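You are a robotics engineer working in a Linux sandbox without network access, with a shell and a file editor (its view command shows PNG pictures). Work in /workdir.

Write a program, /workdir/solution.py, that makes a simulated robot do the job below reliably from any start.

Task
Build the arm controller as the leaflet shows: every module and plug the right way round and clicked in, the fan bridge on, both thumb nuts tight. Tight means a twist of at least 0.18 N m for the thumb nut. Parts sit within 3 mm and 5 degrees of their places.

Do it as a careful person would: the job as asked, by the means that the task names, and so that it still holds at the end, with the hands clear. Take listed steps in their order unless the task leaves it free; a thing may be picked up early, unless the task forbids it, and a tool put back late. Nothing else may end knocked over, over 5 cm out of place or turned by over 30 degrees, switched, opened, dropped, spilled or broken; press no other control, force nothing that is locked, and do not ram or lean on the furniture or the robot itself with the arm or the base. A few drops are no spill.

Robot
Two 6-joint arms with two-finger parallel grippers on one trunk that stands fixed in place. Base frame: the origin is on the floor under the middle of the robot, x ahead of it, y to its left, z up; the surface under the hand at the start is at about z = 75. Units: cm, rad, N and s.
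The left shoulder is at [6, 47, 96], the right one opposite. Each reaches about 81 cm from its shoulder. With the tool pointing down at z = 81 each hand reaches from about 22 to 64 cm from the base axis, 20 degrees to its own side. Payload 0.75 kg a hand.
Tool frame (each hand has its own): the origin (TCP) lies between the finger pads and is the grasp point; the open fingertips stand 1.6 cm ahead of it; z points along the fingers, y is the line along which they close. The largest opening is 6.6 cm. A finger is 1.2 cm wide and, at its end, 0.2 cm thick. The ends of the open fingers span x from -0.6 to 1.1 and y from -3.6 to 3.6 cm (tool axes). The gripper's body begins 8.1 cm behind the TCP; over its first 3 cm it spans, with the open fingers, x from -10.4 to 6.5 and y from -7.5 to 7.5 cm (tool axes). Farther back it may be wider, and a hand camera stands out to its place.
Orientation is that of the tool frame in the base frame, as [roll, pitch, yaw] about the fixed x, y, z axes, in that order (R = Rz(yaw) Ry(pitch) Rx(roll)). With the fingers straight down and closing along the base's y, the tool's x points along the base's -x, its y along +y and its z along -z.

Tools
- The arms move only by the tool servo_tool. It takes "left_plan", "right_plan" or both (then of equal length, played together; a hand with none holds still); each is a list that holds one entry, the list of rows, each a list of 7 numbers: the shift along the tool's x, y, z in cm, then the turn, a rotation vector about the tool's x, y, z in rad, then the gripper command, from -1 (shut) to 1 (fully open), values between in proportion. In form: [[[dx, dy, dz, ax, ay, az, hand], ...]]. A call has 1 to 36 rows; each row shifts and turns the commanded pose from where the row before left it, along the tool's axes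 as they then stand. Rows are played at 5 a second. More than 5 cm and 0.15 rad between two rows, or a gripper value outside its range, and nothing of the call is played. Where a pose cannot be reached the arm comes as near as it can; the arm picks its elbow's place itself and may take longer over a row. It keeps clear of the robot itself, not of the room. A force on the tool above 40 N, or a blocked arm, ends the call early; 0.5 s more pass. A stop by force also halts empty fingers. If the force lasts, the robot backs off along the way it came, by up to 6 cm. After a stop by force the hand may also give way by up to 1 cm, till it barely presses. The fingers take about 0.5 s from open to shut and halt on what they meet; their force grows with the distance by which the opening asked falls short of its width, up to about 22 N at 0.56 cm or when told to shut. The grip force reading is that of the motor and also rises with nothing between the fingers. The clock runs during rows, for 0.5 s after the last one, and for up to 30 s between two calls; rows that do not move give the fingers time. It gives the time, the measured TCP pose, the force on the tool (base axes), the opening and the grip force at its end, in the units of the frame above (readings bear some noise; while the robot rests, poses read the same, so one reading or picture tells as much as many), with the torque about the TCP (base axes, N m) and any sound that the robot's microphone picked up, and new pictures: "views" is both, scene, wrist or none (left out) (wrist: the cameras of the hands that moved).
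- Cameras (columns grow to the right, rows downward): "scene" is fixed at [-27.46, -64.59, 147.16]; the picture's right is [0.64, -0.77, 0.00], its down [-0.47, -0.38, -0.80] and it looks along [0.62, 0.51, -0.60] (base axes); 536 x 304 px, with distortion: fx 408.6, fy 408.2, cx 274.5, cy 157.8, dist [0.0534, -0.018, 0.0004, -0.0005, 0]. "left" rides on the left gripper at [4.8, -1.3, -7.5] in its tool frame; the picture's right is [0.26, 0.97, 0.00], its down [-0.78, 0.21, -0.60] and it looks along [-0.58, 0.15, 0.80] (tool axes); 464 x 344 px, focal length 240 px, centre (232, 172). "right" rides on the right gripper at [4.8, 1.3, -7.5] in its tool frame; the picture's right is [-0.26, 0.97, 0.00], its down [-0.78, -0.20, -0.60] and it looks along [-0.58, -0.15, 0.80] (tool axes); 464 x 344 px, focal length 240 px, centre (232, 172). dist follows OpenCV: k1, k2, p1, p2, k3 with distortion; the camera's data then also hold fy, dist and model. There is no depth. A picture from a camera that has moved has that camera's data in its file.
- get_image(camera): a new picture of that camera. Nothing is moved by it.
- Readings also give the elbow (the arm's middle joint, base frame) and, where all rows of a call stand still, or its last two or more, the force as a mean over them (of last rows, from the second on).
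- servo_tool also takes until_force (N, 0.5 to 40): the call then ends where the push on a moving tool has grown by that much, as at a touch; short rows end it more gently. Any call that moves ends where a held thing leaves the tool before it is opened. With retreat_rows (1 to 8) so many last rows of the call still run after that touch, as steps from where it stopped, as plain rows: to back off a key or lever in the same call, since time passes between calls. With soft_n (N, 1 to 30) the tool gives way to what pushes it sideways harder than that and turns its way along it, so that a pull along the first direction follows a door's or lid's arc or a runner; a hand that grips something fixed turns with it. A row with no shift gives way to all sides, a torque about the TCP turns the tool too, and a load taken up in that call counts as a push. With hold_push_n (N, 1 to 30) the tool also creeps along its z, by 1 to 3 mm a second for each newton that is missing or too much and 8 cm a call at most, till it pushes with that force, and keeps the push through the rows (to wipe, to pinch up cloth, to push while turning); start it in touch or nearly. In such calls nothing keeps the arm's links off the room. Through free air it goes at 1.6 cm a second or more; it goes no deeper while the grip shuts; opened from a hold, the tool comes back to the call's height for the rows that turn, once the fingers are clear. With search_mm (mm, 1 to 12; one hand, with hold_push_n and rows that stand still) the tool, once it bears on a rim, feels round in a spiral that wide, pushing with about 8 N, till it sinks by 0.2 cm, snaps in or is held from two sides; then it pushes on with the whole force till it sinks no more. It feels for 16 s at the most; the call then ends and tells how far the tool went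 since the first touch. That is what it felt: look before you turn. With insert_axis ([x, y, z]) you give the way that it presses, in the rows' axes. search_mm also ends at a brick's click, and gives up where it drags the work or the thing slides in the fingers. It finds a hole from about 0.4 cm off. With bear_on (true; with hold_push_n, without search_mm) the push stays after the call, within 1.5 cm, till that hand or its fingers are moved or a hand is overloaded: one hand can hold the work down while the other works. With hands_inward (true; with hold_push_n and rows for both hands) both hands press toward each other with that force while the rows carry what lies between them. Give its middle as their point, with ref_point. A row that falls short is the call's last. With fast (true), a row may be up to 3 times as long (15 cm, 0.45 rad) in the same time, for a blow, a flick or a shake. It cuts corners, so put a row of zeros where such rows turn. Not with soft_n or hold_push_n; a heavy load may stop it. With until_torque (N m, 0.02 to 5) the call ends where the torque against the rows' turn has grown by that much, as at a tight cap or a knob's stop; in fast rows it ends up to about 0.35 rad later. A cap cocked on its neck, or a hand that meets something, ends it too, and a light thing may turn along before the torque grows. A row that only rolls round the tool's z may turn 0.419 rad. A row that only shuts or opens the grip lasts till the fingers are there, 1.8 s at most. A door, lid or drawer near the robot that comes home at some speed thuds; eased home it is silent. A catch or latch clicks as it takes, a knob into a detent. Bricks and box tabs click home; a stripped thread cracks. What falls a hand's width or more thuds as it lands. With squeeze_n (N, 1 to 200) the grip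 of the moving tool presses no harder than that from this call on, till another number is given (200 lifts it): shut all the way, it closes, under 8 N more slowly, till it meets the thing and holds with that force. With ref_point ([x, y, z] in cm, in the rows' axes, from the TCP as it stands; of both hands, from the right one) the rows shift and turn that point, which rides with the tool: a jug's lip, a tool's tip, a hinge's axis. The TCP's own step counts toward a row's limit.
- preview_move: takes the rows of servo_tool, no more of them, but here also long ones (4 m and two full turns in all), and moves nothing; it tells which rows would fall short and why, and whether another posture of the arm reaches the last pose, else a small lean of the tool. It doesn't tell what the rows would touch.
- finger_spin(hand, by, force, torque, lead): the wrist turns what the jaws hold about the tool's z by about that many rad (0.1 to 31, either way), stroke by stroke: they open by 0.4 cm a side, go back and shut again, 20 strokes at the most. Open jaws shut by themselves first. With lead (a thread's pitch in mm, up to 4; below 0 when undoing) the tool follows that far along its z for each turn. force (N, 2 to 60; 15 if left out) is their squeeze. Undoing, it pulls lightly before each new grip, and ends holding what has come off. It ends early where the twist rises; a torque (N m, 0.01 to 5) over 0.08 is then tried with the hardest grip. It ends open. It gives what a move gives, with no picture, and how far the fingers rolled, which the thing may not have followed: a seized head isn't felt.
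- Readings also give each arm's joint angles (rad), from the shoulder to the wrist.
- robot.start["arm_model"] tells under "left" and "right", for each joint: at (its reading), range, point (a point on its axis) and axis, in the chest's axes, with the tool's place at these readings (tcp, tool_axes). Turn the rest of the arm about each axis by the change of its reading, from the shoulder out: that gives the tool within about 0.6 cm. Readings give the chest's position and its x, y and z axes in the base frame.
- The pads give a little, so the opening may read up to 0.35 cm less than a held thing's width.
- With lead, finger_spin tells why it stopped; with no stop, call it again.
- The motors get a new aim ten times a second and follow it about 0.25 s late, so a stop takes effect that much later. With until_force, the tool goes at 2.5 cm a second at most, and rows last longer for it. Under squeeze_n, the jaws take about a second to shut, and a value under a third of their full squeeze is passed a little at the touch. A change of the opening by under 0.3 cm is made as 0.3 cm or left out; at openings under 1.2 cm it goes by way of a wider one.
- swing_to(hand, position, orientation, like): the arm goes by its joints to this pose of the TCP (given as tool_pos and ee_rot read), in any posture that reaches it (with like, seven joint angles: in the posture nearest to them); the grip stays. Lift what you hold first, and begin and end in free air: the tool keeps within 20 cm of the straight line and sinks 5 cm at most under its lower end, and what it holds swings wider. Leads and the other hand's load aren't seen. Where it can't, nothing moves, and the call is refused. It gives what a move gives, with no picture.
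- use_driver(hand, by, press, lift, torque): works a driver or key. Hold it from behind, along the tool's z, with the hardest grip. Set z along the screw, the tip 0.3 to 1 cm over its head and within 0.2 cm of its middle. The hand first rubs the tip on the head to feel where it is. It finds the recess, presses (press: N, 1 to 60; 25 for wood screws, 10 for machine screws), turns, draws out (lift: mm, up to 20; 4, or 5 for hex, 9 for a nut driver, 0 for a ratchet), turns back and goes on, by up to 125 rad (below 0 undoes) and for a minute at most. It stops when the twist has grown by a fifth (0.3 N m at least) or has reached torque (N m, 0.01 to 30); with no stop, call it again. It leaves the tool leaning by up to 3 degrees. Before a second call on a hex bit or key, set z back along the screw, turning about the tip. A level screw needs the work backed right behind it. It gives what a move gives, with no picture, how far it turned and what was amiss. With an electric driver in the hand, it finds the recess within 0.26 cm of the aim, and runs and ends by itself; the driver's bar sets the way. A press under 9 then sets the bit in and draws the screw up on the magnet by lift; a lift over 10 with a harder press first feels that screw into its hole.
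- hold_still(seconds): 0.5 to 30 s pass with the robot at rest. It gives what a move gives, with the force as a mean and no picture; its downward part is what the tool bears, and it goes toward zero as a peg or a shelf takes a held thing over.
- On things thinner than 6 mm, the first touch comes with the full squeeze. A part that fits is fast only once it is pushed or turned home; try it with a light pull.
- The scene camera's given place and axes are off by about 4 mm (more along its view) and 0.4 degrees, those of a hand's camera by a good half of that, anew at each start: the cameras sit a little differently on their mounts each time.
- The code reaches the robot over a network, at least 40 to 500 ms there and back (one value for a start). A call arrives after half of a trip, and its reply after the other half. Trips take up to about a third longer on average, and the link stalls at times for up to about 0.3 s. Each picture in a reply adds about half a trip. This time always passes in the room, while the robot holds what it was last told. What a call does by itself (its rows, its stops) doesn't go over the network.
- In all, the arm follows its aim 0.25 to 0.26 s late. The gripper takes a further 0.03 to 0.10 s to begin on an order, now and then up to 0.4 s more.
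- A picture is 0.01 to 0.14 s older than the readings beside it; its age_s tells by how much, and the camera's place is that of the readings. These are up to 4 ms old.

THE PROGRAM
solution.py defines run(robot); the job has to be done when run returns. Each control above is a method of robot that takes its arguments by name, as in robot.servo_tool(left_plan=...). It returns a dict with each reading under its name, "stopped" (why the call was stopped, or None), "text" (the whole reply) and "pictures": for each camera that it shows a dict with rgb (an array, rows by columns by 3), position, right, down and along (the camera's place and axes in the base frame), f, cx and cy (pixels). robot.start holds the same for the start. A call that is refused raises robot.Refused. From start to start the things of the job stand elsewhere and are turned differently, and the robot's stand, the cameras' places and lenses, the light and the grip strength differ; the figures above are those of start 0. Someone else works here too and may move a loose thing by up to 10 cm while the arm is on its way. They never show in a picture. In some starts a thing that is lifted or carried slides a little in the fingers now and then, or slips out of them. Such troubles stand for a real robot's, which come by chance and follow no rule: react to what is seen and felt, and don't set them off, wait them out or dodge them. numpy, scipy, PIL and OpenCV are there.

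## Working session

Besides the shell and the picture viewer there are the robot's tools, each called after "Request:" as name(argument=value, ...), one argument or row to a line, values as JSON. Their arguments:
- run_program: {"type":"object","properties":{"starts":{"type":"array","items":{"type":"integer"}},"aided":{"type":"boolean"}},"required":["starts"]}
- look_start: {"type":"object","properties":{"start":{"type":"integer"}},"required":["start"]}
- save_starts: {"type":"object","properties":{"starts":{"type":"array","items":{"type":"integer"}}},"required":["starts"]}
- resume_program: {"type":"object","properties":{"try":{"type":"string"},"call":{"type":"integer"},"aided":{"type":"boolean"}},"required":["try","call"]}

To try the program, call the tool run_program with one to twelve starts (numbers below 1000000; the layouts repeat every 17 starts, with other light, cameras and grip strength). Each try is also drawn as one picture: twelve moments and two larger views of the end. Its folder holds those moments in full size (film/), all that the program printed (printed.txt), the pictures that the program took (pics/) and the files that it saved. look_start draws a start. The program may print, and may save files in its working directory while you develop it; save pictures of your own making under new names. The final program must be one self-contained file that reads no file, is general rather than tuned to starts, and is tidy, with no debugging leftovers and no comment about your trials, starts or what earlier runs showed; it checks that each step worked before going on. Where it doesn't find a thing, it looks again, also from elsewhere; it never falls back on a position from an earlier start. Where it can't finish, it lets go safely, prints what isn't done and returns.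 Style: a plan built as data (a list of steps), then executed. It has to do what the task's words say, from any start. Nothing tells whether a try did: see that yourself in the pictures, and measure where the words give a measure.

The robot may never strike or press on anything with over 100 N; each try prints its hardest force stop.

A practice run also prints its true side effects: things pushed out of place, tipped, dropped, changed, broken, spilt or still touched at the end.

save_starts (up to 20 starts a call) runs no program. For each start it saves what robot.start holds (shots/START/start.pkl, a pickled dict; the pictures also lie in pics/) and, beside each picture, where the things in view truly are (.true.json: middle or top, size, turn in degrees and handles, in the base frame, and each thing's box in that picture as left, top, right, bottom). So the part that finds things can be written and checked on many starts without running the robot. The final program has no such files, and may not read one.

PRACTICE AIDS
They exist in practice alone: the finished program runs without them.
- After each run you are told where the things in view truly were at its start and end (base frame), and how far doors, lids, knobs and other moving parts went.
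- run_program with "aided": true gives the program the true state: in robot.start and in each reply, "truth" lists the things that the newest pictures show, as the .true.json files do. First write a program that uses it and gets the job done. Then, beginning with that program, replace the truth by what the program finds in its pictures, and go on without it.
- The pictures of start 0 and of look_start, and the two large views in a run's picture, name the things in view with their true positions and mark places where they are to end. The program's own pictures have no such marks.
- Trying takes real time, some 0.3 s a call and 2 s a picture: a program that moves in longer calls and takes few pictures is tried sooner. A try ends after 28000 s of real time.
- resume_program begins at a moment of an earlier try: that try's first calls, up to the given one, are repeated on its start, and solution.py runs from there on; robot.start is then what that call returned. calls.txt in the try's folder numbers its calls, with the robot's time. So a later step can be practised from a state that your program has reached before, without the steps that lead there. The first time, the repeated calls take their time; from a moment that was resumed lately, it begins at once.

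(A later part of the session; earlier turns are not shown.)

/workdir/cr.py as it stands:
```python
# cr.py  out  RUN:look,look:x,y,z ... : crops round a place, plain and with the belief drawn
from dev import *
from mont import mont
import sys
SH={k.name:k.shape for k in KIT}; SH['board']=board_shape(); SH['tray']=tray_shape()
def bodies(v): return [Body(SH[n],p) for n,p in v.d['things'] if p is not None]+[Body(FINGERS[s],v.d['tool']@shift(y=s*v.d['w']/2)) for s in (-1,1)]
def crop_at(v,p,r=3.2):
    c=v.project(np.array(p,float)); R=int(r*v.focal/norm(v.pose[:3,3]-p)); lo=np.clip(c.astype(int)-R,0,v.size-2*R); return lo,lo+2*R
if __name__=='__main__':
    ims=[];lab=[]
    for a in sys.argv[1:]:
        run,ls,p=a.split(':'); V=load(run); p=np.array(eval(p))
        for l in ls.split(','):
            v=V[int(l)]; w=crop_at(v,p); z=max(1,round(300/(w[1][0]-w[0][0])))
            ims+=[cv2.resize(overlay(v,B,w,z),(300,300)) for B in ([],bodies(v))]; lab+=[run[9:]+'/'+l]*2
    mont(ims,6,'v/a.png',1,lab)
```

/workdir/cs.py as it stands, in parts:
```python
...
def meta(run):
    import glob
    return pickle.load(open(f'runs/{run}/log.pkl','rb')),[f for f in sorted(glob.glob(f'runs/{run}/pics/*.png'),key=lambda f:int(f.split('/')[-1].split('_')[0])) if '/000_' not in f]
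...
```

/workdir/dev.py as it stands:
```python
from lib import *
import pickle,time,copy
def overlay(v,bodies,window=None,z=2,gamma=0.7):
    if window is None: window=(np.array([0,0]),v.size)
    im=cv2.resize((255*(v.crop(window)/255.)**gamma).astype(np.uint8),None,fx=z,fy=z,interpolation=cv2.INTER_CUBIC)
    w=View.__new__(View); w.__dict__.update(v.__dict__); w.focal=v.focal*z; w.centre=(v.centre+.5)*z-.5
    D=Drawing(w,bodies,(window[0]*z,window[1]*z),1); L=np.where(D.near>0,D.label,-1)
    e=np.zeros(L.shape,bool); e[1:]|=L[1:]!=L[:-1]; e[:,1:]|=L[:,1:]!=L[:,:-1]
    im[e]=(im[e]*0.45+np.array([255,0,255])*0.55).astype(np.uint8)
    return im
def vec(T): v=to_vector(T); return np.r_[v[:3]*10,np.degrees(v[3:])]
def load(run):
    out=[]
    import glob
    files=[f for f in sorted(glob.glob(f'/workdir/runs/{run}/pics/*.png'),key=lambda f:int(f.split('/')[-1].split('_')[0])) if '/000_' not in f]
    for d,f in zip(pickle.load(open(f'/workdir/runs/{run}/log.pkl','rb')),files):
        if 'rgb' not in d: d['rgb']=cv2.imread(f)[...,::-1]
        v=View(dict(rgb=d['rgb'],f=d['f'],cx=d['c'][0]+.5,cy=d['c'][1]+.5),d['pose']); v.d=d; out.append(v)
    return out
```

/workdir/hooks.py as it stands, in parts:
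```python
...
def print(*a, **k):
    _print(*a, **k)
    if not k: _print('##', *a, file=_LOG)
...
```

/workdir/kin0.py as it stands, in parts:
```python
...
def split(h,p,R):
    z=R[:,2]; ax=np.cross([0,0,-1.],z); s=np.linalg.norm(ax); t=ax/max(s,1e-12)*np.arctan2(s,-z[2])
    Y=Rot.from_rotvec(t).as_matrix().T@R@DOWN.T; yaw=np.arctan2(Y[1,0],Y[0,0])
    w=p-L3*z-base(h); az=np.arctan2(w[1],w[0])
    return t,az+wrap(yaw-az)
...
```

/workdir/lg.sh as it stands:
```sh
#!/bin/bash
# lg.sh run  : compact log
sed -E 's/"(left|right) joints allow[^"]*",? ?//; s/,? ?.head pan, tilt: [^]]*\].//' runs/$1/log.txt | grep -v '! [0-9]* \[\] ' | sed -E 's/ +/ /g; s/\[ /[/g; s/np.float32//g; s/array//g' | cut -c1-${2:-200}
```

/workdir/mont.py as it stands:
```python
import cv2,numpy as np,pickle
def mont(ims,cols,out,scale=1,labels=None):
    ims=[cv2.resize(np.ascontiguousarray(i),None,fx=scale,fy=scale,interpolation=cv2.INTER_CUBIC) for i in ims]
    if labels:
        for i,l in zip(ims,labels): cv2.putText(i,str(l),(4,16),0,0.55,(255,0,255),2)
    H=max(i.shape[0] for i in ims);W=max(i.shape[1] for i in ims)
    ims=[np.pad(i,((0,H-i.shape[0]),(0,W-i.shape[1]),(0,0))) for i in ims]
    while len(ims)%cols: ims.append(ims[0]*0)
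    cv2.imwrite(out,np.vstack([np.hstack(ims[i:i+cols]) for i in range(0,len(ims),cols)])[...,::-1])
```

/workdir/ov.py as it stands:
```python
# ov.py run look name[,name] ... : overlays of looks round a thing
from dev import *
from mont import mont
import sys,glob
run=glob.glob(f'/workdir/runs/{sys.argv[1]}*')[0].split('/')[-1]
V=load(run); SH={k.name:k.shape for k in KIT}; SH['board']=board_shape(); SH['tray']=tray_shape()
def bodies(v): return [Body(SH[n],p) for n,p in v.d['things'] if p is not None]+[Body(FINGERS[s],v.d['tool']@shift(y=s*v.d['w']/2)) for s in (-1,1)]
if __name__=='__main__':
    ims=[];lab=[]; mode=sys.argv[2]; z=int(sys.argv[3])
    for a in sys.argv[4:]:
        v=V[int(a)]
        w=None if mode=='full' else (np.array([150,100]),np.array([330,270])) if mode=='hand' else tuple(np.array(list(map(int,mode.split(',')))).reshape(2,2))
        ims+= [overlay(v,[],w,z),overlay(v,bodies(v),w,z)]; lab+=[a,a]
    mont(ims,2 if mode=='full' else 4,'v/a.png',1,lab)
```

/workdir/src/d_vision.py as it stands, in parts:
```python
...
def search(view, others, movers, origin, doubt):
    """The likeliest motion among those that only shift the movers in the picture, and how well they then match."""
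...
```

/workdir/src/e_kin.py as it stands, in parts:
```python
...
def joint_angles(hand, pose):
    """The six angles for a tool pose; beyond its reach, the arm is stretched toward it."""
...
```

```bash
cd /workdir && ./lg.sh 032_start25 230 | sed -n '385,521p' | grep -v "identify" | cut -c1-230
```

```text
== screw_on ('thumb nut', 'first stud') t 1422
 route thumb nut 9.3 right spot [34.43 -1.9 ] up [0. 0. 1.] 1.6s
 route thumb nut 8.1 right spot [34.43 -1.9 ] up [0. 0. 1.] 2.1s
pick thumb nut right across [1. -0. 0.] tilt 0.00 at [40.15 -3.42 75.44] call 894
 look 106 right board 0.60 [-0.4 -1.2 -0.2 0.2 0. 0.2] sd [0.1 0.2 0.4]
 follow thumb nut 0.63 1.00 [-0.9 -0.3 0.2 -0. 0. 0.3]
 look 107 right board 0.64 [-0.3 0.3 -0.1 0.1 0.1 0. ] sd [0.1 0.3 0.4]
 follow thumb nut 0.64 1.00 [-0.1 0.3 0.3 -0. 0. 1.8]
 ease 5 steps, left -0.01 [-0.1 0.4] F [-4.3 -5.6 1.1]
 holds w 2.48 [0. -0.4 0.1 0.7 -0. -0. ]
 withdraw 4 steps worst 3.2
 carried 6 rows, top 4.2 off [4. 4. 10.]
 look 108 right board 0.64 [-0.6 -0. -0. -0.1 -0.2 0. ] sd [0. 0.1 0.1]
 in hand [-0.1 -0.7 0.1 0.8 -0.1 -0. ] | 0.77 [-0.3 0. 0.1] 0.78 [-0.6 0.5 -0. ] 0.78 [-0.6 0.5 0.1]
 ease 16 steps, left 0.03 [0.1 -0.2] F [-3.6 -5.5 9. ]
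 withdraw 8 steps worst 3.5
 route thumb nut 10.2 right spot [38.93 -1.92] up [0. 0. 1.] 1.3s
 route thumb nut 1.6 left 0.5s
pick thumb nut left across [1. -0. 0.] tilt -0.00 at [34.45 -1.87 75.4 ] call 938
 look 109 left board 0.56 [1. -1. 0.4 0.3 -0.1 -0. ] sd [0.1 0.1 0.2]
 follow thumb nut 0.67 1.00 [-0.2 -0. 0. 0. 0. 1.2]
 look 110 left board 0.54 [0.4 0.4 -0.6 0.1 -0.1 -0.1] sd [0. 0.1 0.1]
 follow thumb nut 0.71 1.00 [0. -0. 0.1 0. 0. -0.9]
 ease 5 steps, left 0.07 [-0.5 -1. ] F [0.4 0. 1.5]
 holds w 2.48 [0. 1. -0.6 -0.4 0. -0. ]
 withdraw 4 steps worst 3.6
 carried 25 rows, top 9.7 off [2. -4. 4.]
 look 111 left board 0.83 [0.2 -0.1 -0.5 0. 0. -0. ] sd [0.2 0.1 0.2]
 in hand [0. 1.4 -0.6 -0.5 0. 0. ] | 0.79 [0.5 0. -0.1] 0.79 [0.7 -0.3 -0. ] 0.79 [0.7 -0.4 -0.1]
 look 112 left board 0.82 [-0. -0.1 -0.4 0. 0. -0.1] sd [0.2 0.1 0.2]
 in hand [0. 1.4 -0.6 -0.6 0. 0.1] | 0.80 [0.5 -0. -0.2] 0.80 [0.8 -0.5 -0.1] 0.80 [0.7 -0.4 -0.5]
 ease 6 steps, left 0.10 [-0.4 0.1] F [-0.2 1.6 8.3]
 press 1 steps NO CLICK F [-2.57 0.71 12.02] moved [0.1 0. -0.1]
 press 0 steps NO CLICK F [-2.57 0.71 12.02] moved [0. 0. 0.]
 roll -2.25 -> 2.68 T 0.040 F [0.4 -1.8 14.3] w 2.44 moved [-0.9 -1.3 -1.5]
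 look 113 left board 0.71 [-0.1 0.1 -0. 0.1 0. 0. ] sd [0.1 0.1 0.1]
 inspect thumb nut 0.65 1.00 [0.1 -0.3 0.6 0.1 0.2 0. ]
 press 3 steps NO CLICK F [0.63 -0.14 13.74] moved [0. 0.1 -0.3]
 roll -2.70 -> 2.69 T -0.010 F [3.5 -1.6 11.2] w 2.41 moved [0.1 0.4 -1.8]
 look 114 left board 0.69 [-0. -0.2 0.5 -0.1 -0. 0.2] sd [0.1 0.1 0.1]
 inspect thumb nut 0.64 1.00 [0. -0.3 0.2 0.1 0.2 -0. ]
 press 3 steps NO CLICK F [-0.9 -0.01 14.51] moved [0.1 0.1 -0.2]
 roll -2.70 -> 2.69 T 0.020 F [2.9 -2.7 8.4] w 2.41 moved [0.8 0.7 -2.5]
 look 115 left board 0.66 [0.1 0.3 0.6 -0. -0. 0.2] sd [0.1 0.1 0.1]
 inspect thumb nut 0.64 1.00 [0. -0.3 -0.2 0.2 0.2 0. ]
 press 3 steps NO CLICK F [1.5 -1.5 12.53] moved [0.1 0.1 -0.1]
 roll -2.71 -> 2.70 T 0.000 F [3.7 -3.6 3.6] w 2.28 moved [4. 2.4 -2.5]
 look 116 left board 0.65 [0.2 -0.5 0.3 -0.1 0. 0. ] sd [0.1 0.1 0.1]
 inspect thumb nut 0.59 1.00 [-0. -0.3 -0.6 0.2 0.2 -0. ]
 press 4 steps NO CLICK F [0.36 -0.68 11.23] moved [0.1 0.1 -0.2]
 roll -2.71 -> 2.70 T 0.000 F [5.4 -3.6 8. ] w 2.41 moved [1.6 1.1 -2.8]
 look 117 left board 0.65 [-0.2 0.1 0.3 -0.1 -0. 0.1] sd [0.1 0.1 0.1]
 inspect thumb nut 0.61 1.00 [0. -0.2 -0.7 0.1 0.2 -0. ]
 roll -2.71 -> 2.69 T 0.070 F [-1.2 1.2 -0.8] w 2.41 moved [0.5 0.3 0.1]
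 look 118 left board 0.67 [0.1 -0.3 0.3 -0.1 -0. 0.1] sd [0.1 0.1 0.1]
 inspect thumb nut 0.71 1.00 [-0. -0.3 -0.6 0.1 0.2 -0. ]
 roll -2.70 -> 2.70 T -0.040 F [-0.2 -0.2 0.2] w 2.41 moved [0. 1. -0.6]
 look 119 left board 0.63 [-1. 1. 0.1 -0.1 0.1 -0.5] sd [0.1 0.1 0.1]
 inspect thumb nut 0.58 1.00 [0.1 -0.3 -0.9 0.1 0.2 -0. ]
 ! 1069 ['stopped in row 14 (left hand): the torque grew by the amount asked; the commanded pose is now the measured one'] F [0.2 0.4 0.1] T -0.19
 roll -2.70 -> -0.87 T -0.190 F [0.2 0.4 0.1] w 2.48 moved [-1. 0.5 -0.5]
 look 120 left board 0.66 [-0.3 0.3 0. 0. 0.1 -0.1] sd [0.1 0.1 0.1]
 inspect thumb nut 0.58 1.00 [0. -0.2 -0.5 0.1 0.2 0. ]
 roll -2.70 -> -2.68 T 0.220 F [-4.9 3.8 0.1] w 2.41 moved [-0.1 0. 0. ]
 roll -2.68 -> -2.62 T 0.260 F [-2. 1.5 0.7] w 2.41 moved [0.1 0. 0. ]
 roll -2.62 -> -2.56 T 0.310 F [-2.6 1.2 0.6] w 2.41 moved [-0. -0.1 -0.1]
 wring True
 withdraw 7 steps worst 1.9
 look 121 left board 0.77 [0.3 -0.3 -0.8 -0. -0. -0.3] sd [0.2 0.1 0.2]
 inspect thumb nut 0.79 1.00 [-0. -0.1 1. 0. 0. -0. ]
== screw_on ('thumb nut', 'second stud') t 1769
 route thumb nut 5.6 right 0.2s
pick thumb nut right across [-1. 0. 0.] tilt -0.00 at [39.97 -10.32 75.43] call 1090
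 look 122 right board 0.78 [0.5 -1.1 -0.8 0.1 -0.1 -0.2] sd [0.4 0.4 0.4]
 follow thumb nut 0.89 1.00 [-0.1 -0.8 0. 0. 0. 1.8]
 look 123 right board 0.72 [0.1 -0.3 -0.1 0. 0.1 -0.1] sd [0.4 0.3 0.3]
 follow thumb nut 0.81 1.00 [0.1 -0.4 0.2 0. 0. 1.5]
 ease 7 steps, left 0.07 [-0.1 -0.3] F [-4.2 -4.5 1. ]
 holds w 2.48 [0. 0.3 -0.7 0.2 0. -0. ]
 withdraw 5 steps worst 2.7
 carried 13 rows, top 9.7 off [4. 2. 16.]
 look 124 right board 0.66 [0.2 -2. 0.3 0.1 0.4 -0.4] sd [0.1 0.1 0.2]
 in hand [0.1 0.1 -0.6 0.4 -0.1 0.1] | 0.76 [0.2 -0.1 -0.2] 0.76 [0.8 -1.2 -0.2] 0.77 [0.4 -0.9 -2.8]
 look 125 right board 0.65 [-0.3 -0.5 0.2 0. 0.3 -0.3] sd [0.1 0.1 0.2]
 in hand [0. 0.2 -0.6 0.4 -0.1 -0.1] | 0.78 [0.2 -0.1 -0.2] 0.78 [0.6 -0.8 -0.3] 0.79 [0.3 -0.8 -3. ]
 ease 6 steps, left 0.10 [-0.4 -0.5] F [4. 4.4 8.9]
 press 1 steps NO CLICK F [-0.98 -0.92 12.86] moved [0.2 0. -0.1]
 press 0 steps NO CLICK F [-0.98 -0.92 12.86] moved [0. 0. 0.]
 roll -2.14 -> 2.70 T 0.000 F [-7.1 -10.7 6.1] w 2.48 moved [0.3 0.9 -1.2]
 look 126 right board 0.69 [-0.2 -0.2 0.3 -0.1 0.3 -0. ] sd [0.1 0.1 0.1]
 inspect thumb nut 0.80 1.00 [0.1 0.1 0.3 -0. 0.1 0. ]
 press 2 steps NO CLICK F [-0.12 -0.75 11.05] moved [0.2 0. -0.2]
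 roll -2.70 -> 2.70 T 0.040 F [-1.4 -4.4 6.7] w 2.41 moved [-1. 1. -1.9]
 look 127 right board 0.69 [0.1 -0.1 0.5 -0.1 0.2 -0.1] sd [0.1 0.1 0.1]
 inspect thumb nut 0.79 1.00 [0.1 0. -0.2 0.1 0.1 0. ]
 press 3 steps NO CLICK F [4.93 7.65 15.47] moved [0.2 -0.2 -0.2]
 roll -2.70 -> 2.69 T 0.020 F [1.9 2.1 11.6] w 2.41 moved [-1.5 1.3 -2.2]
 look 128 right board 0.68 [-0.8 0.2 0.5 -0.1 0.1 0.2] sd [0.1 0.1 0.1]
 inspect thumb nut 0.78 1.00 [0.1 -0. -0.8 0. -0. 0. ]
 roll -2.71 -> 2.69 T 0.030 F [-1.9 -4.3 0.1] w 2.41 moved [-2.3 1.2 -0.6]
 look 129 right board 0.69 [-0.8 -0.5 -0.1 0. 0.1 0.4] sd [0.1 0.1 0.1]
 inspect thumb nut 0.81 1.00 [0.1 -0. -0.7 0. 0. 0. ]
 roll -2.71 -> 2.69 T 0.030 F [-4.3 -7.3 0.5] w 2.48 moved [-2.4 0.3 -0.9]
 look 130 right board 0.67 [-1.6 -0.1 0.3 -0.1 0.2 0.5] sd [0.1 0.1 0.1]
 inspect thumb nut 0.78 1.00 [0.1 0. -0.9 0. 0.1 0. ]
 roll -2.71 -> 2.69 T 0.020 F [-3.6 -4.3 -2.3] w 2.41 moved [-0.8 0.4 -0.7]
 look 131 right board 0.66 [-0.3 -0.1 0.1 -0. 0.2 0.1] sd [0.1 0.1 0.1]
 inspect thumb nut 0.74 1.00 [0.2 -0. -1. 0. 0.1 0. ]
 roll -2.70 -> 2.68 T 0.040 F [0.9 2.4 0.9] w 2.41 moved [0.3 -0.2 -0.9]
 look 132 right board 0.68 [-0.1 -0.2 -0. -0. 0.2 0. ] sd [0.1 0.1 0.1]
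 inspect thumb nut 0.75 1.00 [0.2 -0. -0.8 0. 0.1 0. ]
 ! 1233 ['stopped in row 3 (right hand): the held thing left the tool; the commanded pose is now the measured one'] F [2.1 2.3 0.1] T 0.02
## setback: the thumb nut slipped out of the fingers
pick thumb nut left across [0. 1. 0.] tilt -0.00 at [37.96 2.19 80.53] call 1235
 look 133 left board 0.76 [-0.2 -0.6 -0.4 0.1 -0.1 -0.1] sd [0.1 0.1 0.2]
 follow thumb nut 0.60 1.00 [-0.3 -0.2 0.1 0. -0. -1.3]
 look 134 left board 0.75 [0.2 0.1 -0. 0. -0.1 -0. ] sd [0.1 0.1 0.1]
 follow thumb nut 0.55 1.00 [-0.1 0.1 0.2 0. -0. 0.9]
 ease 7 steps, left -0.10 [-1.2 0.5] F [-1.9 1.1 1.9]
 holds w 2.41 [1.2 0. 1. 0. -0.2 0. ]
 press 2 steps NO CLICK F [1.96 -3.48 11.52] moved [0. 0.1 -0.1]
 ! 1253 ['stopped in row 8 (left hand): the torque grew by the amount asked; the commanded pose is now the measured one'] F [-0.7 0.1 2.7] T -0.17
 roll -0.89 -> 0.11 T -0.170 F [-0.7 0.1 2.7] w 2.41 moved [0.3 1.7 -0.5]
 look 135 left board 0.65 [0.1 -0.2 0.7 0.3 -0.4 -0.2] sd [0.1 0.1 0.1]
 inspect thumb nut 0.66 1.00 [-0. -0.1 -0.2 -0.1 0. 0. ]
 roll -2.70 -> -2.68 T 0.160 F [-4.6 5.2 -0.4] w 2.48 moved [-0. 0.1 -0. ]
 roll -2.68 -> -2.61 T 0.150 F [-4.2 6. 0.4] w 2.48 moved [0.1 0.4 0.2]
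 roll -2.61 -> -2.54 T 0.090 F [-0.9 2.8 0.8] w 2.44 moved [0.2 -0.4 -0. ]
 roll -2.54 -> -2.47 T 0.180 F [-3.6 5.2 0.1] w 2.44 moved [0.1 0.7 0.1]
 roll -2.47 -> -2.38 T 0.240 F [-0.6 -1.7 0.7] w 2.44 moved [0.4 -0.1 -0. ]
 roll -2.38 -> -2.30 T 0.380 F [1.1 -0.6 -0.5] w 2.44 moved [0.2 -0.2 -0. ]
 wring True
 withdraw 8 steps worst 1.7
 look 136 left board 0.77 [0.5 0.7 -0. 0.1 -0.1 0.3] sd [0.1 0.1 0.2]
 inspect thumb nut 0.86 1.00 [-0.1 -0.1 0.5 0.1 -0. -0. ]
== draw_back () t 2096
## the controller is built
```

View /workdir/runs/032_start30/film.png

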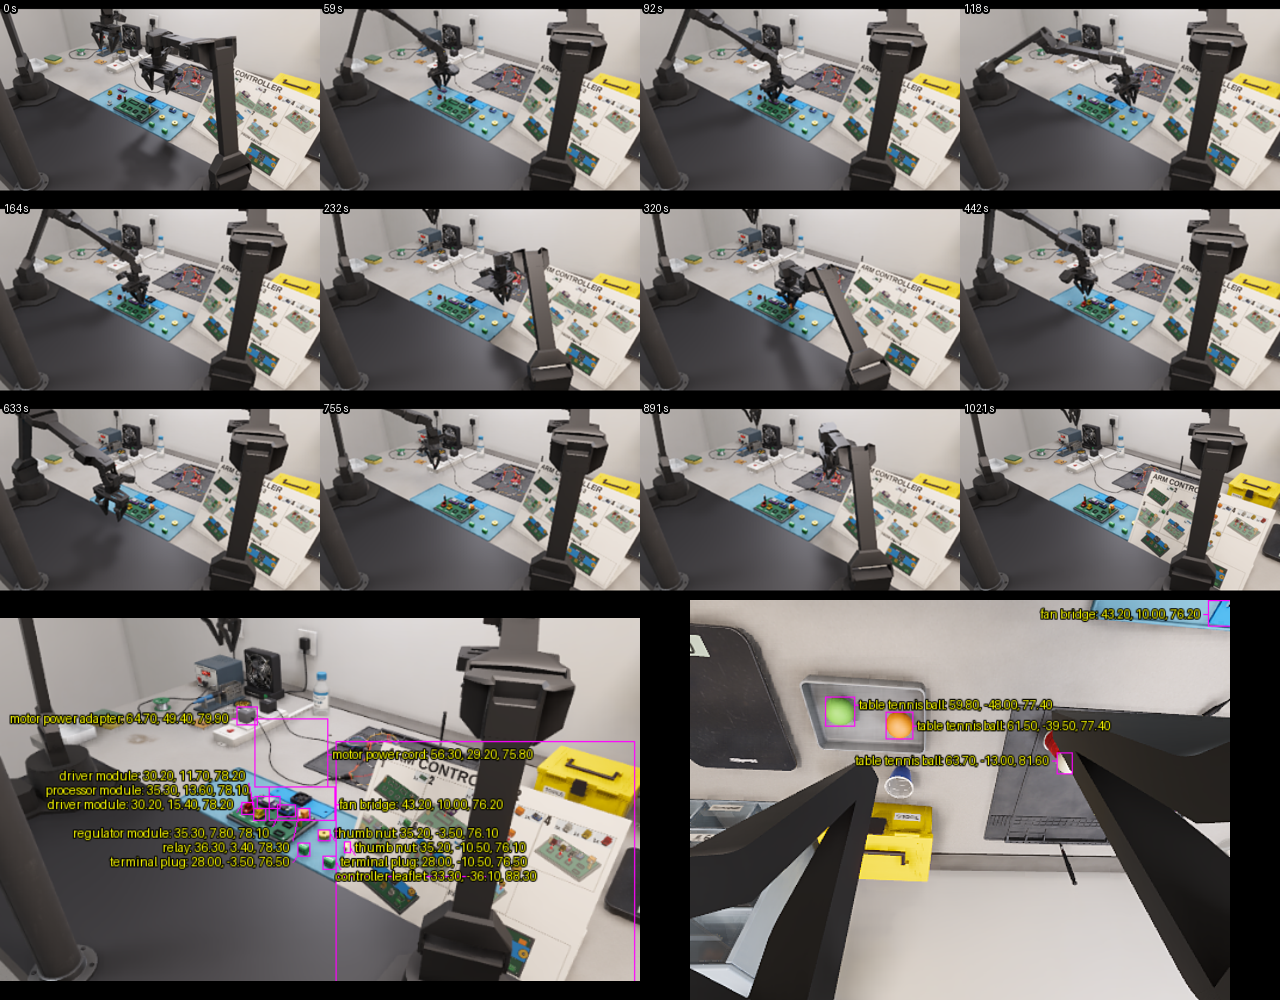

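```bash
cd /workdir && for r in runs/02[5-9]* runs/03*; do n=$(grep -c "LOST\|LIES OTHERWISE" $r/log.txt 2>/dev/null); [ "$n" != "0" ] && echo "$r $n $(grep -m3 'LOST\|LIES OTHERWISE' $r/log.txt | tr -s ' ' | tr '\n' ';')"; done 2>/dev/null | cut -c1-220; echo; for r in runs/02[5-9]* runs/03*; do grep -h "follow" $r/log.txt 2>/dev/null | python3 -c "
import sys,re
for l in sys.stdin:
    m=re.search(r'\[(.*)\]',l)
    if m:
        v=[float(x) for x in m.group(1).split()]
        if abs(v[0])>4 or abs(v[1])>4: print('$r',' '.join(l.split()))
"; done | head -20
```

```text
runs/027_start105 1  follow thumb nut -0.70 1.00 LOST;
runs/027_start3 1  follow yellow driver 0.41 0.95 LOST;
runs/027_start9 1  follow fan bridge -0.07 0.95 LOST;
runs/028_start0 1  follow red driver -0.78 0.95 LOST;
runs/028_start1 2  follow fan bridge 0.01 0.95 LOST; follow relay -0.64 1.00 LOST;
runs/028_start3 1  follow yellow driver 0.37 0.94 LOST;
runs/028_start5 2  follow thumb nut 0.03 1.00 LOST; follow thumb nut 0.32 1.00 LOST;
runs/028_start9 3  follow fan bridge -0.10 0.95 LOST; follow regulator 0.01 1.00 LOST; follow fan bridge 0.18 0.92 LOST;
runs/029_start1 2  follow regulator -0.03 0.89 LOST; LIES OTHERWISE;
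runs/029_start13 11  follow relay -0.68 1.00 LOST; follow thumb nut -0.13 1.00 LOST; LIES OTHERWISE;
runs/029_start5 2  follow thumb nut -0.57 1.00 LOST; LIES OTHERWISE;
runs/029_start9 7  follow relay -0.44 1.00 LOST; follow thumb nut -0.18 1.00 LOST; LIES OTHERWISE;
runs/031_start11 2  follow relay -0.75 1.00 LOST; LIES OTHERWISE;
runs/031_start14 2  follow white driver 0.28 0.87 LOST; LIES OTHERWISE;
runs/031_start16 38  follow regulator 0.31 0.89 LOST; LIES OTHERWISE; follow regulator 0.33 0.89 LOST;
runs/031_start17 2  follow processor -0.29 1.00 LOST; LIES OTHERWISE;
runs/031_start20 2  follow terminal plug -0.19 0.99 LOST; LIES OTHERWISE;
runs/031_start22 16  follow terminal plug 0.32 1.00 LOST; LIES OTHERWISE; follow terminal plug 0.31 1.00 LOST;
runs/031_start26 2  LIES OTHERWISE; LIES OTHERWISE;
runs/032_start18 2  follow fan bridge -0.56 0.96 LOST; LIES OTHERWISE;
runs/032_start21 2  follow regulator 0.01 0.81 LOST; LIES OTHERWISE;
runs/032_start30 1  LIES OTHERWISE;
runs/032_start31 6  follow terminal plug -0.06 1.00 LOST; LIES OTHERWISE; follow terminal plug -0.06 1.00 LOST;

runs/027_start105 follow terminal plug 0.81 1.00 [-5.7 -3.5 0.1 -0. -0. -0.5]
runs/027_start6 follow thumb nut 0.77 1.00 [-7.6 -3.9 -0. -0. -0. -3.5]
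runs/028_start0 follow regulator 0.60 0.98 [ 4.3 -0.6 0.3 0. -0. -0.1]
runs/028_start3 follow fan bridge 0.73 0.91 [ 4.8 -4.4 0.9 -0. -0. -0.5]
runs/028_start7 follow terminal plug 0.81 1.00 [ 4.1 -2.2 0.1 0. -0. 0.6]
runs/028_start9 follow relay 0.81 1.00 [12.5 8.7 0.2 0. 0. 2.1]
runs/028_start9 follow red driver 0.81 0.95 [5.3 8.8 0.2 0. 0. 2.3]
runs/028_start9 follow white driver 0.69 1.00 [6.7 5. 0.2 0. 0. 1.6]
runs/029_start0 follow terminal plug 0.86 1.00 [-4.5 -3. 0.1 0. -0. -1.2]
runs/029_start0 follow terminal plug 0.83 1.00 [-4.9 -3.7 0.1 0. -0. -0.5]
runs/029_start0 follow fan bridge 0.57 0.84 [-4.1 -3.1 0.6 -0.3 -0. -0.3]
runs/029_start0 follow thumb nut 0.71 1.00 [ 7.3 -2. 0.1 0. 0. -1.4]
runs/029_start13 follow red driver 0.82 0.94 [ 7.2 11. 0.1 0. -0. 1.9]
runs/029_start13 follow white driver 0.72 1.00 [7.4 7. 0.2 0. 0. 1.8]
runs/029_start3 follow fan bridge 0.54 0.89 [ 4.3 -4.1 0.8 -0. -0. 1.2]
runs/029_start3 follow thumb nut 0.78 1.00 [-4.2 -0.8 0.1 0. -0. -2.4]
runs/029_start5 follow terminal plug 0.67 1.00 [-4.3 1.6 0.1 -0. -0. -0.8]
runs/029_start5 follow thumb nut 0.68 1.00 [ 3.9 6.4 -0.1 -0. -0. 0.2]
runs/029_start9 follow red driver 0.79 0.94 [4.7 8.3 0.1 0. 0. 0.8]
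runs/029_start9 follow white driver 0.69 1.00 [5.5 5.4 0.2 0. 0. 2.1]Exception ignored on flushing sys.stdout:
BrokenPipeError: [Errno 32] Broken pipe
Exception ignored on flushing sys.stdout:
BrokenPipeError: [Errno 32] Broken pipe
Exception ignored on flushing sys.stdout:
BrokenPipeError: [Errno 32] Broken pipe
```

```bash
cd /workdir && ./lg.sh 032_start21 200 | awk '/second stud/{f=1} f' | grep -v "identify" | head -60 | cut -c1-200
```

```text
== screw_on ('thumb nut', 'second stud') t 1444
 route thumb nut 16.3 right spot [39.3 -1.66] up [0. 0. 1.] 1.9s
pick thumb nut right across [-1. 0. 0.] tilt 0.12 at [45.05 -10.21 75.49] call 1019
 look 100 right board 0.71 [0.3 -0.5 0.3 0.1 -0.2 -0.1] sd [0.4 0.4 0.4]
 follow thumb nut 0.91 1.00 [0.1 0.1 0.2 0. -0. 1.3]
 look 101 right board 0.51 [0.3 -0.1 -0.1 0. -0.1 -0. ] sd [0.5 0.5 0.5]
 follow thumb nut 0.87 1.00 [-0. 0.2 0.3 0. 0. -0. ]
 ease 6 steps, left -0.01 [0.6 -0.5] F [-5.6 -5. 1.7]
 holds w 2.43 [0. 0.7 0.1 0.3 -0. -0. ]
 withdraw 5 steps worst 2.1
 carried 9 rows, top 4.8 off [2. 2. 9.]
 look 102 right board 0.75 [-1.3 -0.7 -0.2 0.1 -0.3 -0.2] sd [0.2 0.2 0.3]
 in hand [0.2 0.4 0.1 0.2 0.1 0. ] | 0.55 [0.3 0.1 0. ] 0.57 [0.3 0.1 0.2] 0.59 [0.7 -0.2 1.9]
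 ease 11 steps, left 0.16 [0.8 0.7] F [1.5 2.3 11. ]
 withdraw 9 steps worst 2.3
 route thumb nut 4.0 left 0.5s
pick thumb nut left across [-0.7 0.7 0. ] tilt -0.00 at [39.39 -1.57 75.4 ] call 1060
 look 103 left board 0.64 [0.3 -0. 0.6 -0. 0. -0. ] sd [0.2 0.2 0.2]
 follow thumb nut 0.86 1.00 [0.4 0.8 0. -0. -0. 1.1]
 look 104 left board 0.57 [-0.1 0. 0.6 -0.1 -0.1 -0. ] sd [0.2 0.1 0.2]
 follow thumb nut 0.77 1.00 [-0. -0.2 0.2 0. -0. -1.4]
 ease 11 steps, left -0.33 [0.2 0.7] F [2.7 -5.9 3. ]
 holds w 2.48 [-0.4 -0.4 3.3 0.2 -0.2 0. ]
 withdraw 4 steps worst 4.7
 carried 8 rows, top 9.3 off [2. 0. 1.]
 look 105 left board 0.79 [-0.3 -0.6 -0. -0.1 -0. -0.1] sd [0.1 0.1 0.2]
 in hand [-0.4 -0.1 3.8 0.4 -0.4 -0.1] | 0.73 [-0.3 -0.5 -0.3] 0.77 [1. -3.1 -0.7] 0.78 [0.3 -2.4 -3.1]
 look 106 left board 0.75 [-0.3 -0.2 0.5 -0.1 0.1 -0.1] sd [0.1 0.1 0.2]
 in hand [-0.4 -0.1 3.8 0.4 -0.4 -0. ] | 0.74 [-0.3 -0.4 -0.3] 0.77 [1.1 -3.1 -0.5] 0.77 [0.3 -2.3 -2.7]
 ease 10 steps, left 0.13 [-0.1 0.3] F [2.8 -2.7 9.4]
 press 2 steps NO CLICK F [-3.64 3.64 12.66] moved [-0. 0.1 -0.2]
 press 0 steps NO CLICK F [-3.64 3.64 12.66] moved [0. 0. 0.]
 roll -0.89 -> 2.69 T 0.040 F [2.3 -3.7 10.8] w 2.48 moved [-1.1 0.3 -1.1]
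 look 107 left board 0.13 [-1.4 2.8 0.6 -0.1 -0.4 0.4] sd [0.1 0.1 0.1]
## setback: the thumb nut is not to be seen in its place
 look 108 left board 0.35 [12.9 -10.2 -0.4 0.1 0.1 0.8] sd [0.4 0.3 0.3]
 hunches [('terminal plug', (0.77), [36.8, 6.6, 78.2]), ('yellow driver', (0.61), [38.8, 14.5, 78.2]), ('thumb nut', (0.58), [42.2, 5.0, 81.2]), ('thumb nut', (0.58), [42.2, 5.0, 81.2]), ('thumb nut',
 look 109 left board 0.37 [13.6 -10.3 -0.2 -0.1 0.1 1. ] sd [0.5 0.4 0.3]
 look 110 left board 0.06 [-3.4 1. -0.8 -0.1 -0.1 0.2] sd [0.3 0.5 0.4]
 look 111 left board 0.21 [-0.8 -12.3 -0.3 0.1 -0.1 0.8] sd [0.2 0.3 0.2]
 settle thumb nut 3 0.73 (([41.93, 4.92, 81.71]), ([0.01, 0.01, 1. ]))
 route thumb nut 1.5 left 0.3s
pick thumb nut left across [0. 1. 0.] tilt -0.01 at [41.93 4.92 81.03] call 1113
 look 112 left board 0.41 [13.8 -8.8 0.3 0.1 -0. 1.4] sd [0.2 0.2 0.2]
 follow thumb nut 0.66 1.00 [0.2 0.4 0.1 0. -0. -0.2]
 look 113 left board 0.44 [14.2 -8.8 0.1 0.2 -0.2 1.6] sd [0.1 0.1 0.2]
 follow thumb nut 0.50 1.00 [-0.2 0.4 0.3 0. -0. 0.9]
 ease 7 steps, left -0.22 [-1.1 0.1] F [1.6 -2.5 1. ]
 holds w 2.48 [1.1 0. 2.2 0. -0. -0. ]
 withdraw 6 steps worst 4.3
 carried 5 rows, top 9.4 off [7. 6. 3.]
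 look 114 left board 0.37 [-3.9 0.2 -0.8 0.3 0. -2.4] sd [0.2 0.2 0.2]
 in hand [1.4 0. 2.4 -0.5 -0.2 0.1] | 0.77 [-0.3 -0.2 -0.1] 0.77 [-0.1 -0.5 -0.2] 0.78 [-0.8 0.2 -1.9]
## setback: the board is not where it was
 carried 12 rows, top 9.2 off [-43. -65. 43.]
 look 115 left board 0.01 [-10.5 3.6 -1.7 0. -0.1 -0.8] sd [0.1 0.1 0.1]
 in hand [0.3 0. 2.3 0.3 -0.4 -0.2] | 0.68 [0.9 -0.1 -0.4] 0.69 [2.1 -2.4 -0.2] 0.69 [1.8 -2.1 -1.4]
 ease 0 steps, left 5.46 [-44.4 -66.2] F [-19.6 3.4 26.4]
 ! 1138 ['stopped in row 1 (left hand): the force on the tool passed its limit at 40 N (the readings are from after the stop); the commanded pose is now the measured one'] F [-16.88 -0.2 24.15] T 0.01
 withdraw 9 steps worst 4.7
```

```bash
cd /workdir && for r in 027_start105 027_start9 028_start0 028_start1 028_start5 028_start9 029_start1 029_start13 029_start5 029_start9 031_start11 031_start17 031_start20 032_start18 032_start21 032_start31; do echo "$r: $(./lg.sh $r 120 | grep -A40 -m1 'LOST' | grep -m3 'LOST\|found\|settle' | tr '\n' ';')"; done | cut -c1-230; export OMP_NUM_THREADS=1; python3 ov.py 032_start21 full 1 105 106 107 108
```

```text
027_start105:  follow thumb nut -0.70 1.00 LOST; found thumb nut [51.8 -219.8 0. 0. -0. 2.3];
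027_start9:  follow fan bridge -0.07 0.95 LOST; found processor [89.3 181.5 0. 0. -0. 0.5]; found red driver [23.6 135.8 0. 0. 0. 0.5];
028_start0:  follow red driver -0.78 0.95 LOST; found red driver [97.7 143.1 0. -0. -0. 3. ];
028_start1:  follow fan bridge 0.01 0.95 LOST; found processor [88.8 180.2 -0. -0. -0. 0.1]; found red driver [23.7 135. 0. -0. 0. -0. ];
028_start5:  follow thumb nut 0.03 1.00 LOST; found thumb nut [126.1 114.1 0. -0. -0. 0.8]; follow thumb nut 0.32 1.00 LOST;
028_start9:  follow fan bridge -0.10 0.95 LOST; found processor [89.6 181.6 0. 0. -0. 0.2]; found red driver [23.8 135.8 0. -0. 0. 0.6];
029_start1:  follow regulator -0.03 0.89 LOST; found regulator [63.9 -169.4 -0. 0. 0. 16. ]; settle regulator 2 0.66 (([49.62, -6.37, 76.34]), ([-0., 0., 1.]));
029_start13:  follow relay -0.68 1.00 LOST; follow thumb nut -0.13 1.00 LOST; found relay [97.8 -209.8 -0.2 0.6 0.6 -0.7];
029_start5:  follow thumb nut -0.57 1.00 LOST; found thumb nut [92.9 -166.8 0. 0. -0. -0.7]; settle thumb nut 2 0.77 (([36.52, -7.68, 76.25]), ([-0.01, 0.01, 1. ]));
029_start9:  follow relay -0.44 1.00 LOST; follow thumb nut -0.18 1.00 LOST; found relay [97.7 -209.6 0. 0. 0. -0.4];
031_start11:  follow relay -0.75 1.00 LOST; found relay [-5.9 -146.8 0.2 -0.5 0. -1.3]; settle relay 3 0.84 (([37.45, -4.13, 76.59]), ([0., -0., 1.]));
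031_start17:  follow processor -0.29 1.00 LOST; found processor [61.5 166.4 0. 0. -0. -6.1]; settle processor 2 0.73 (([43.88, 21.63, 76.34]), ([0., 0., 1.]));
031_start20:  follow terminal plug -0.19 0.99 LOST; found terminal plug [-2.7 -179.3 0. 0. -0. 24.3]; settle terminal plug 2 0.84 (([32.2 , -13.26, 76.51]), ([-0. , -0.02, 1. ]));
032_start18:  follow fan bridge -0.56 0.96 LOST;
032_start21:  follow regulator 0.01 0.81 LOST; found regulator [58.5 -181.7 0. 0. 0. 5.7]; settle regulator 3 0.67 (([48.35, -7.65, 76.35]), ([-0., 0., 1.]));
032_start31:  follow terminal plug -0.06 1.00 LOST; found terminal plug [-28.5 -149.7 22.2 126.4 127.4 0. ]; settle terminal plug 3 0.86 (([29.38, 4.84, 76.53]), ([-0.02, 0.01, -1. ]));
```

View /workdir/v/a.png

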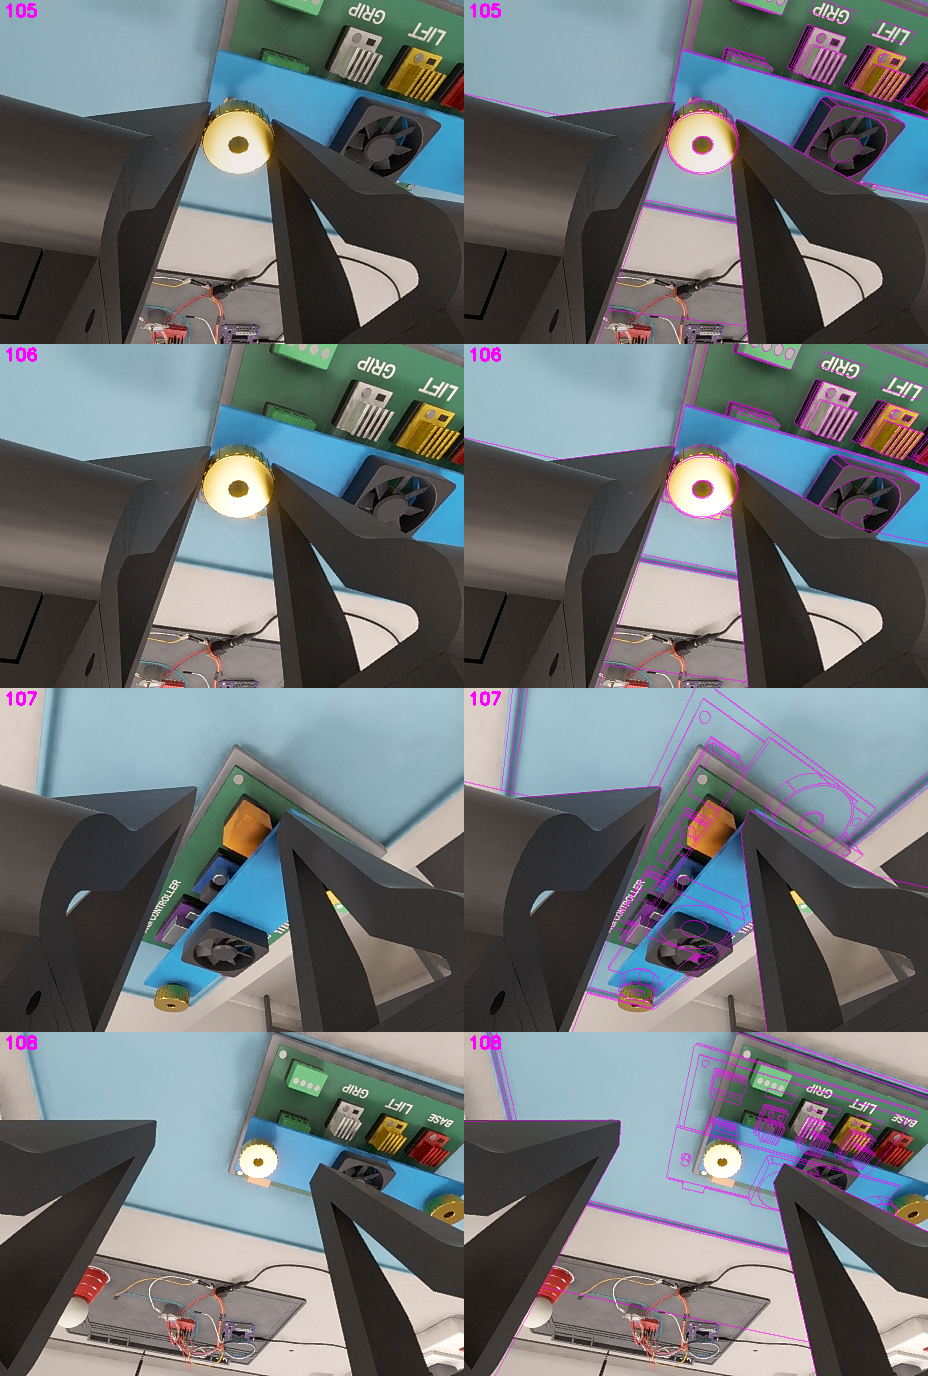

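```bash
cd /workdir && wc -l runs/032_start21/calls.txt; head -5 runs/032_start21/calls.txt | cut -c1-200; ls runs/032_start21/pics | tail -50 | head -24 | tr '\n' ' '; ls runs/032_start21/film
```

```text
1380 runs/032_start21/calls.txt
1 2.8 s servo_tool
2 5.8 s servo_tool
3 8.6 s servo_tool
4 8.6 s get_image
5 11.8 s servo_tool
660_left.json 660_left.png 689_left.json 689_left.png 695_left.json 695_left.png 700_left.json 700_left.png 723_left.json 723_left.png 727_left.json 727_left.png 758_left.json 758_left.png 762_left.json 762_left.png 766_left.json 766_left.png 791_left.json 791_left.png 794_left.json 794_left.png 813_left.json 813_left.png 00_0s.png
01_70s.png
02_114s.png
03_175s.png
04_277s.png
05_426s.png
06_650s.png
07_844s.png
08_1040s.png
09_1220s.png
10_1500s.png
11_1784s.png
```

```bash
cd /workdir && export OMP_NUM_THREADS=1 && python3 - <<'E'
from cs import *
D,F=meta('032_start21')
for l in range(103,110): print(l,F[l].split('/')[-1], D[l]['tool'][:3,3].round(2), D[l]['board'][:3,3].round(2), round(D[l]['w'],2))
E
grep -n "" runs/032_start21/calls.txt | sed -n '1195,1222p' | tr '\n' ';'
```

```text
103 1230_left.png [39.39 -1.51 81.28] [42.33 10.32 75.4 ] 4.13
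104 1232_left.png [39.42 -1.79 78.94] [42.33 10.31 75.4 ] 4.13
105 1253_left.png [43.39  2.66 84.65] [42.34 10.3  75.4 ] 2.48
106 1257_left.png [43.22  2.46 83.64] [42.35 10.29 75.4 ] 2.48
107 1274_left.png [46.06  5.   82.17] [42.35 10.29 75.4 ] 3.55
108 1279_left.png [38.88  3.06 89.9 ] [42.35 10.29 75.4 ] 6.58
109 1282_left.png [36.25  3.21 89.47] [42.35 10.29 75.4 ] 6.58
1195:1195 1542.8 s get_image;1196:1196 1544.5 s servo_tool;1197:1197 1545.4 s servo_tool;1198:1198 1546.4 s servo_tool;1199:1199 1547.3 s servo_tool;1200:1200 1548.3 s servo_tool;1201:1201 1549.3 s servo_tool;1202:1202 1550.2 s servo_tool;1203:1203 1551.2 s servo_tool;1204:1204 1552.2 s servo_tool;1205:1205 1553.1 s servo_tool;1206:1206 1554.5 s servo_tool;1207:1207 1556.0 s servo_tool;1208:1208 1561.8 s servo_tool;1209:1209 1563.8 s servo_tool;1210:1210 1565.1 s servo_tool;1211:1211 1568.7 s servo_tool;1212:1212 1568.7 s get_image;1213:1213 1570.7 s servo_tool;1214:1214 1571.8 s servo_tool;1215:1215 1573.2 s servo_tool;1216:1216 1577.2 s servo_tool;1217:1217 1577.2 s get_image;1218:1218 1608.8 s servo_tool;1219:1219 1608.9 s get_image;1220:1220 1612.8 s servo_tool;1221:1221 1612.8 s get_image;1222:1222 1618.9 s servo_tool;
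```

```bash
cd /workdir && grep -n -B8 -A4 "look 107 " runs/032_start21/log.txt | cut -c1-260; cat runs/032_start21/pics/1274_left.json | tr -d ' \n' | cut -c1-700; echo; export OMP_NUM_THREADS=1; python3 - <<'E'
from cs import *
D,F=meta('032_start21')
for l in (106,107): print(l, joint_angles('left',D[l]['tool']).round(3))
E
```

```text
422-  look 105 left board 0.79 [-0.3 -0.6 -0.  -0.1 -0.  -0.1] sd [0.1 0.1 0.2]
423-    in hand [-0.4 -0.1  3.8  0.4 -0.4 -0.1] | 0.73 [-0.3 -0.5 -0.3] 0.77 [ 1.  -3.1 -0.7] 0.78 [ 0.3 -2.4 -3.1]
424-  look 106 left board 0.75 [-0.3 -0.2  0.5 -0.1  0.1 -0.1] sd [0.1 0.1 0.2]
425-    in hand [-0.4 -0.1  3.8  0.4 -0.4 -0. ] | 0.74 [-0.3 -0.4 -0.3] 0.77 [ 1.1 -3.1 -0.5] 0.77 [ 0.3 -2.3 -2.7]
426-    ease 10 steps, left 0.13 [-0.1  0.3] F [ 2.8 -2.7  9.4]
427-    press 2 steps NO CLICK F [-3.64  3.64 12.66] moved [-0.   0.1 -0.2]
428-    press 0 steps NO CLICK F [-3.64  3.64 12.66] moved [0. 0. 0.]
429-    roll -0.89 -> 2.69 T 0.040 F [ 2.3 -3.7 10.8] w 2.48 moved [-1.1  0.3 -1.1]
430:  look 107 left board 0.13 [-1.4  2.8  0.6 -0.1 -0.4  0.4] sd [0.1 0.1 0.1]
431-## setback: the thumb nut is not to be seen in its place
432-  look 108 left board 0.35 [ 12.9 -10.2  -0.4   0.1   0.1   0.8] sd [0.4 0.3 0.3]
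433-      identify red driver 0.37 [39.04 18.83 77.12]
434-      identify thumb nut 0.43 [43.99 27.26 75.4 ]
{"position":[48.71,-0.02,89.67],"right":[-0.8513,-0.5246,-0.0023],"down":[-0.4276,0.6912,0.5826],"along":[-0.3041,0.497,-0.8128],"f":239.7,"cx":232.0,"cy":172.0,"age_s":0.042}

106 [-0.87  1.    0.7  -0.01  1.46 -0.89]
107 [-0.81  1.01  0.71  0.02  1.43 -2.68]
```

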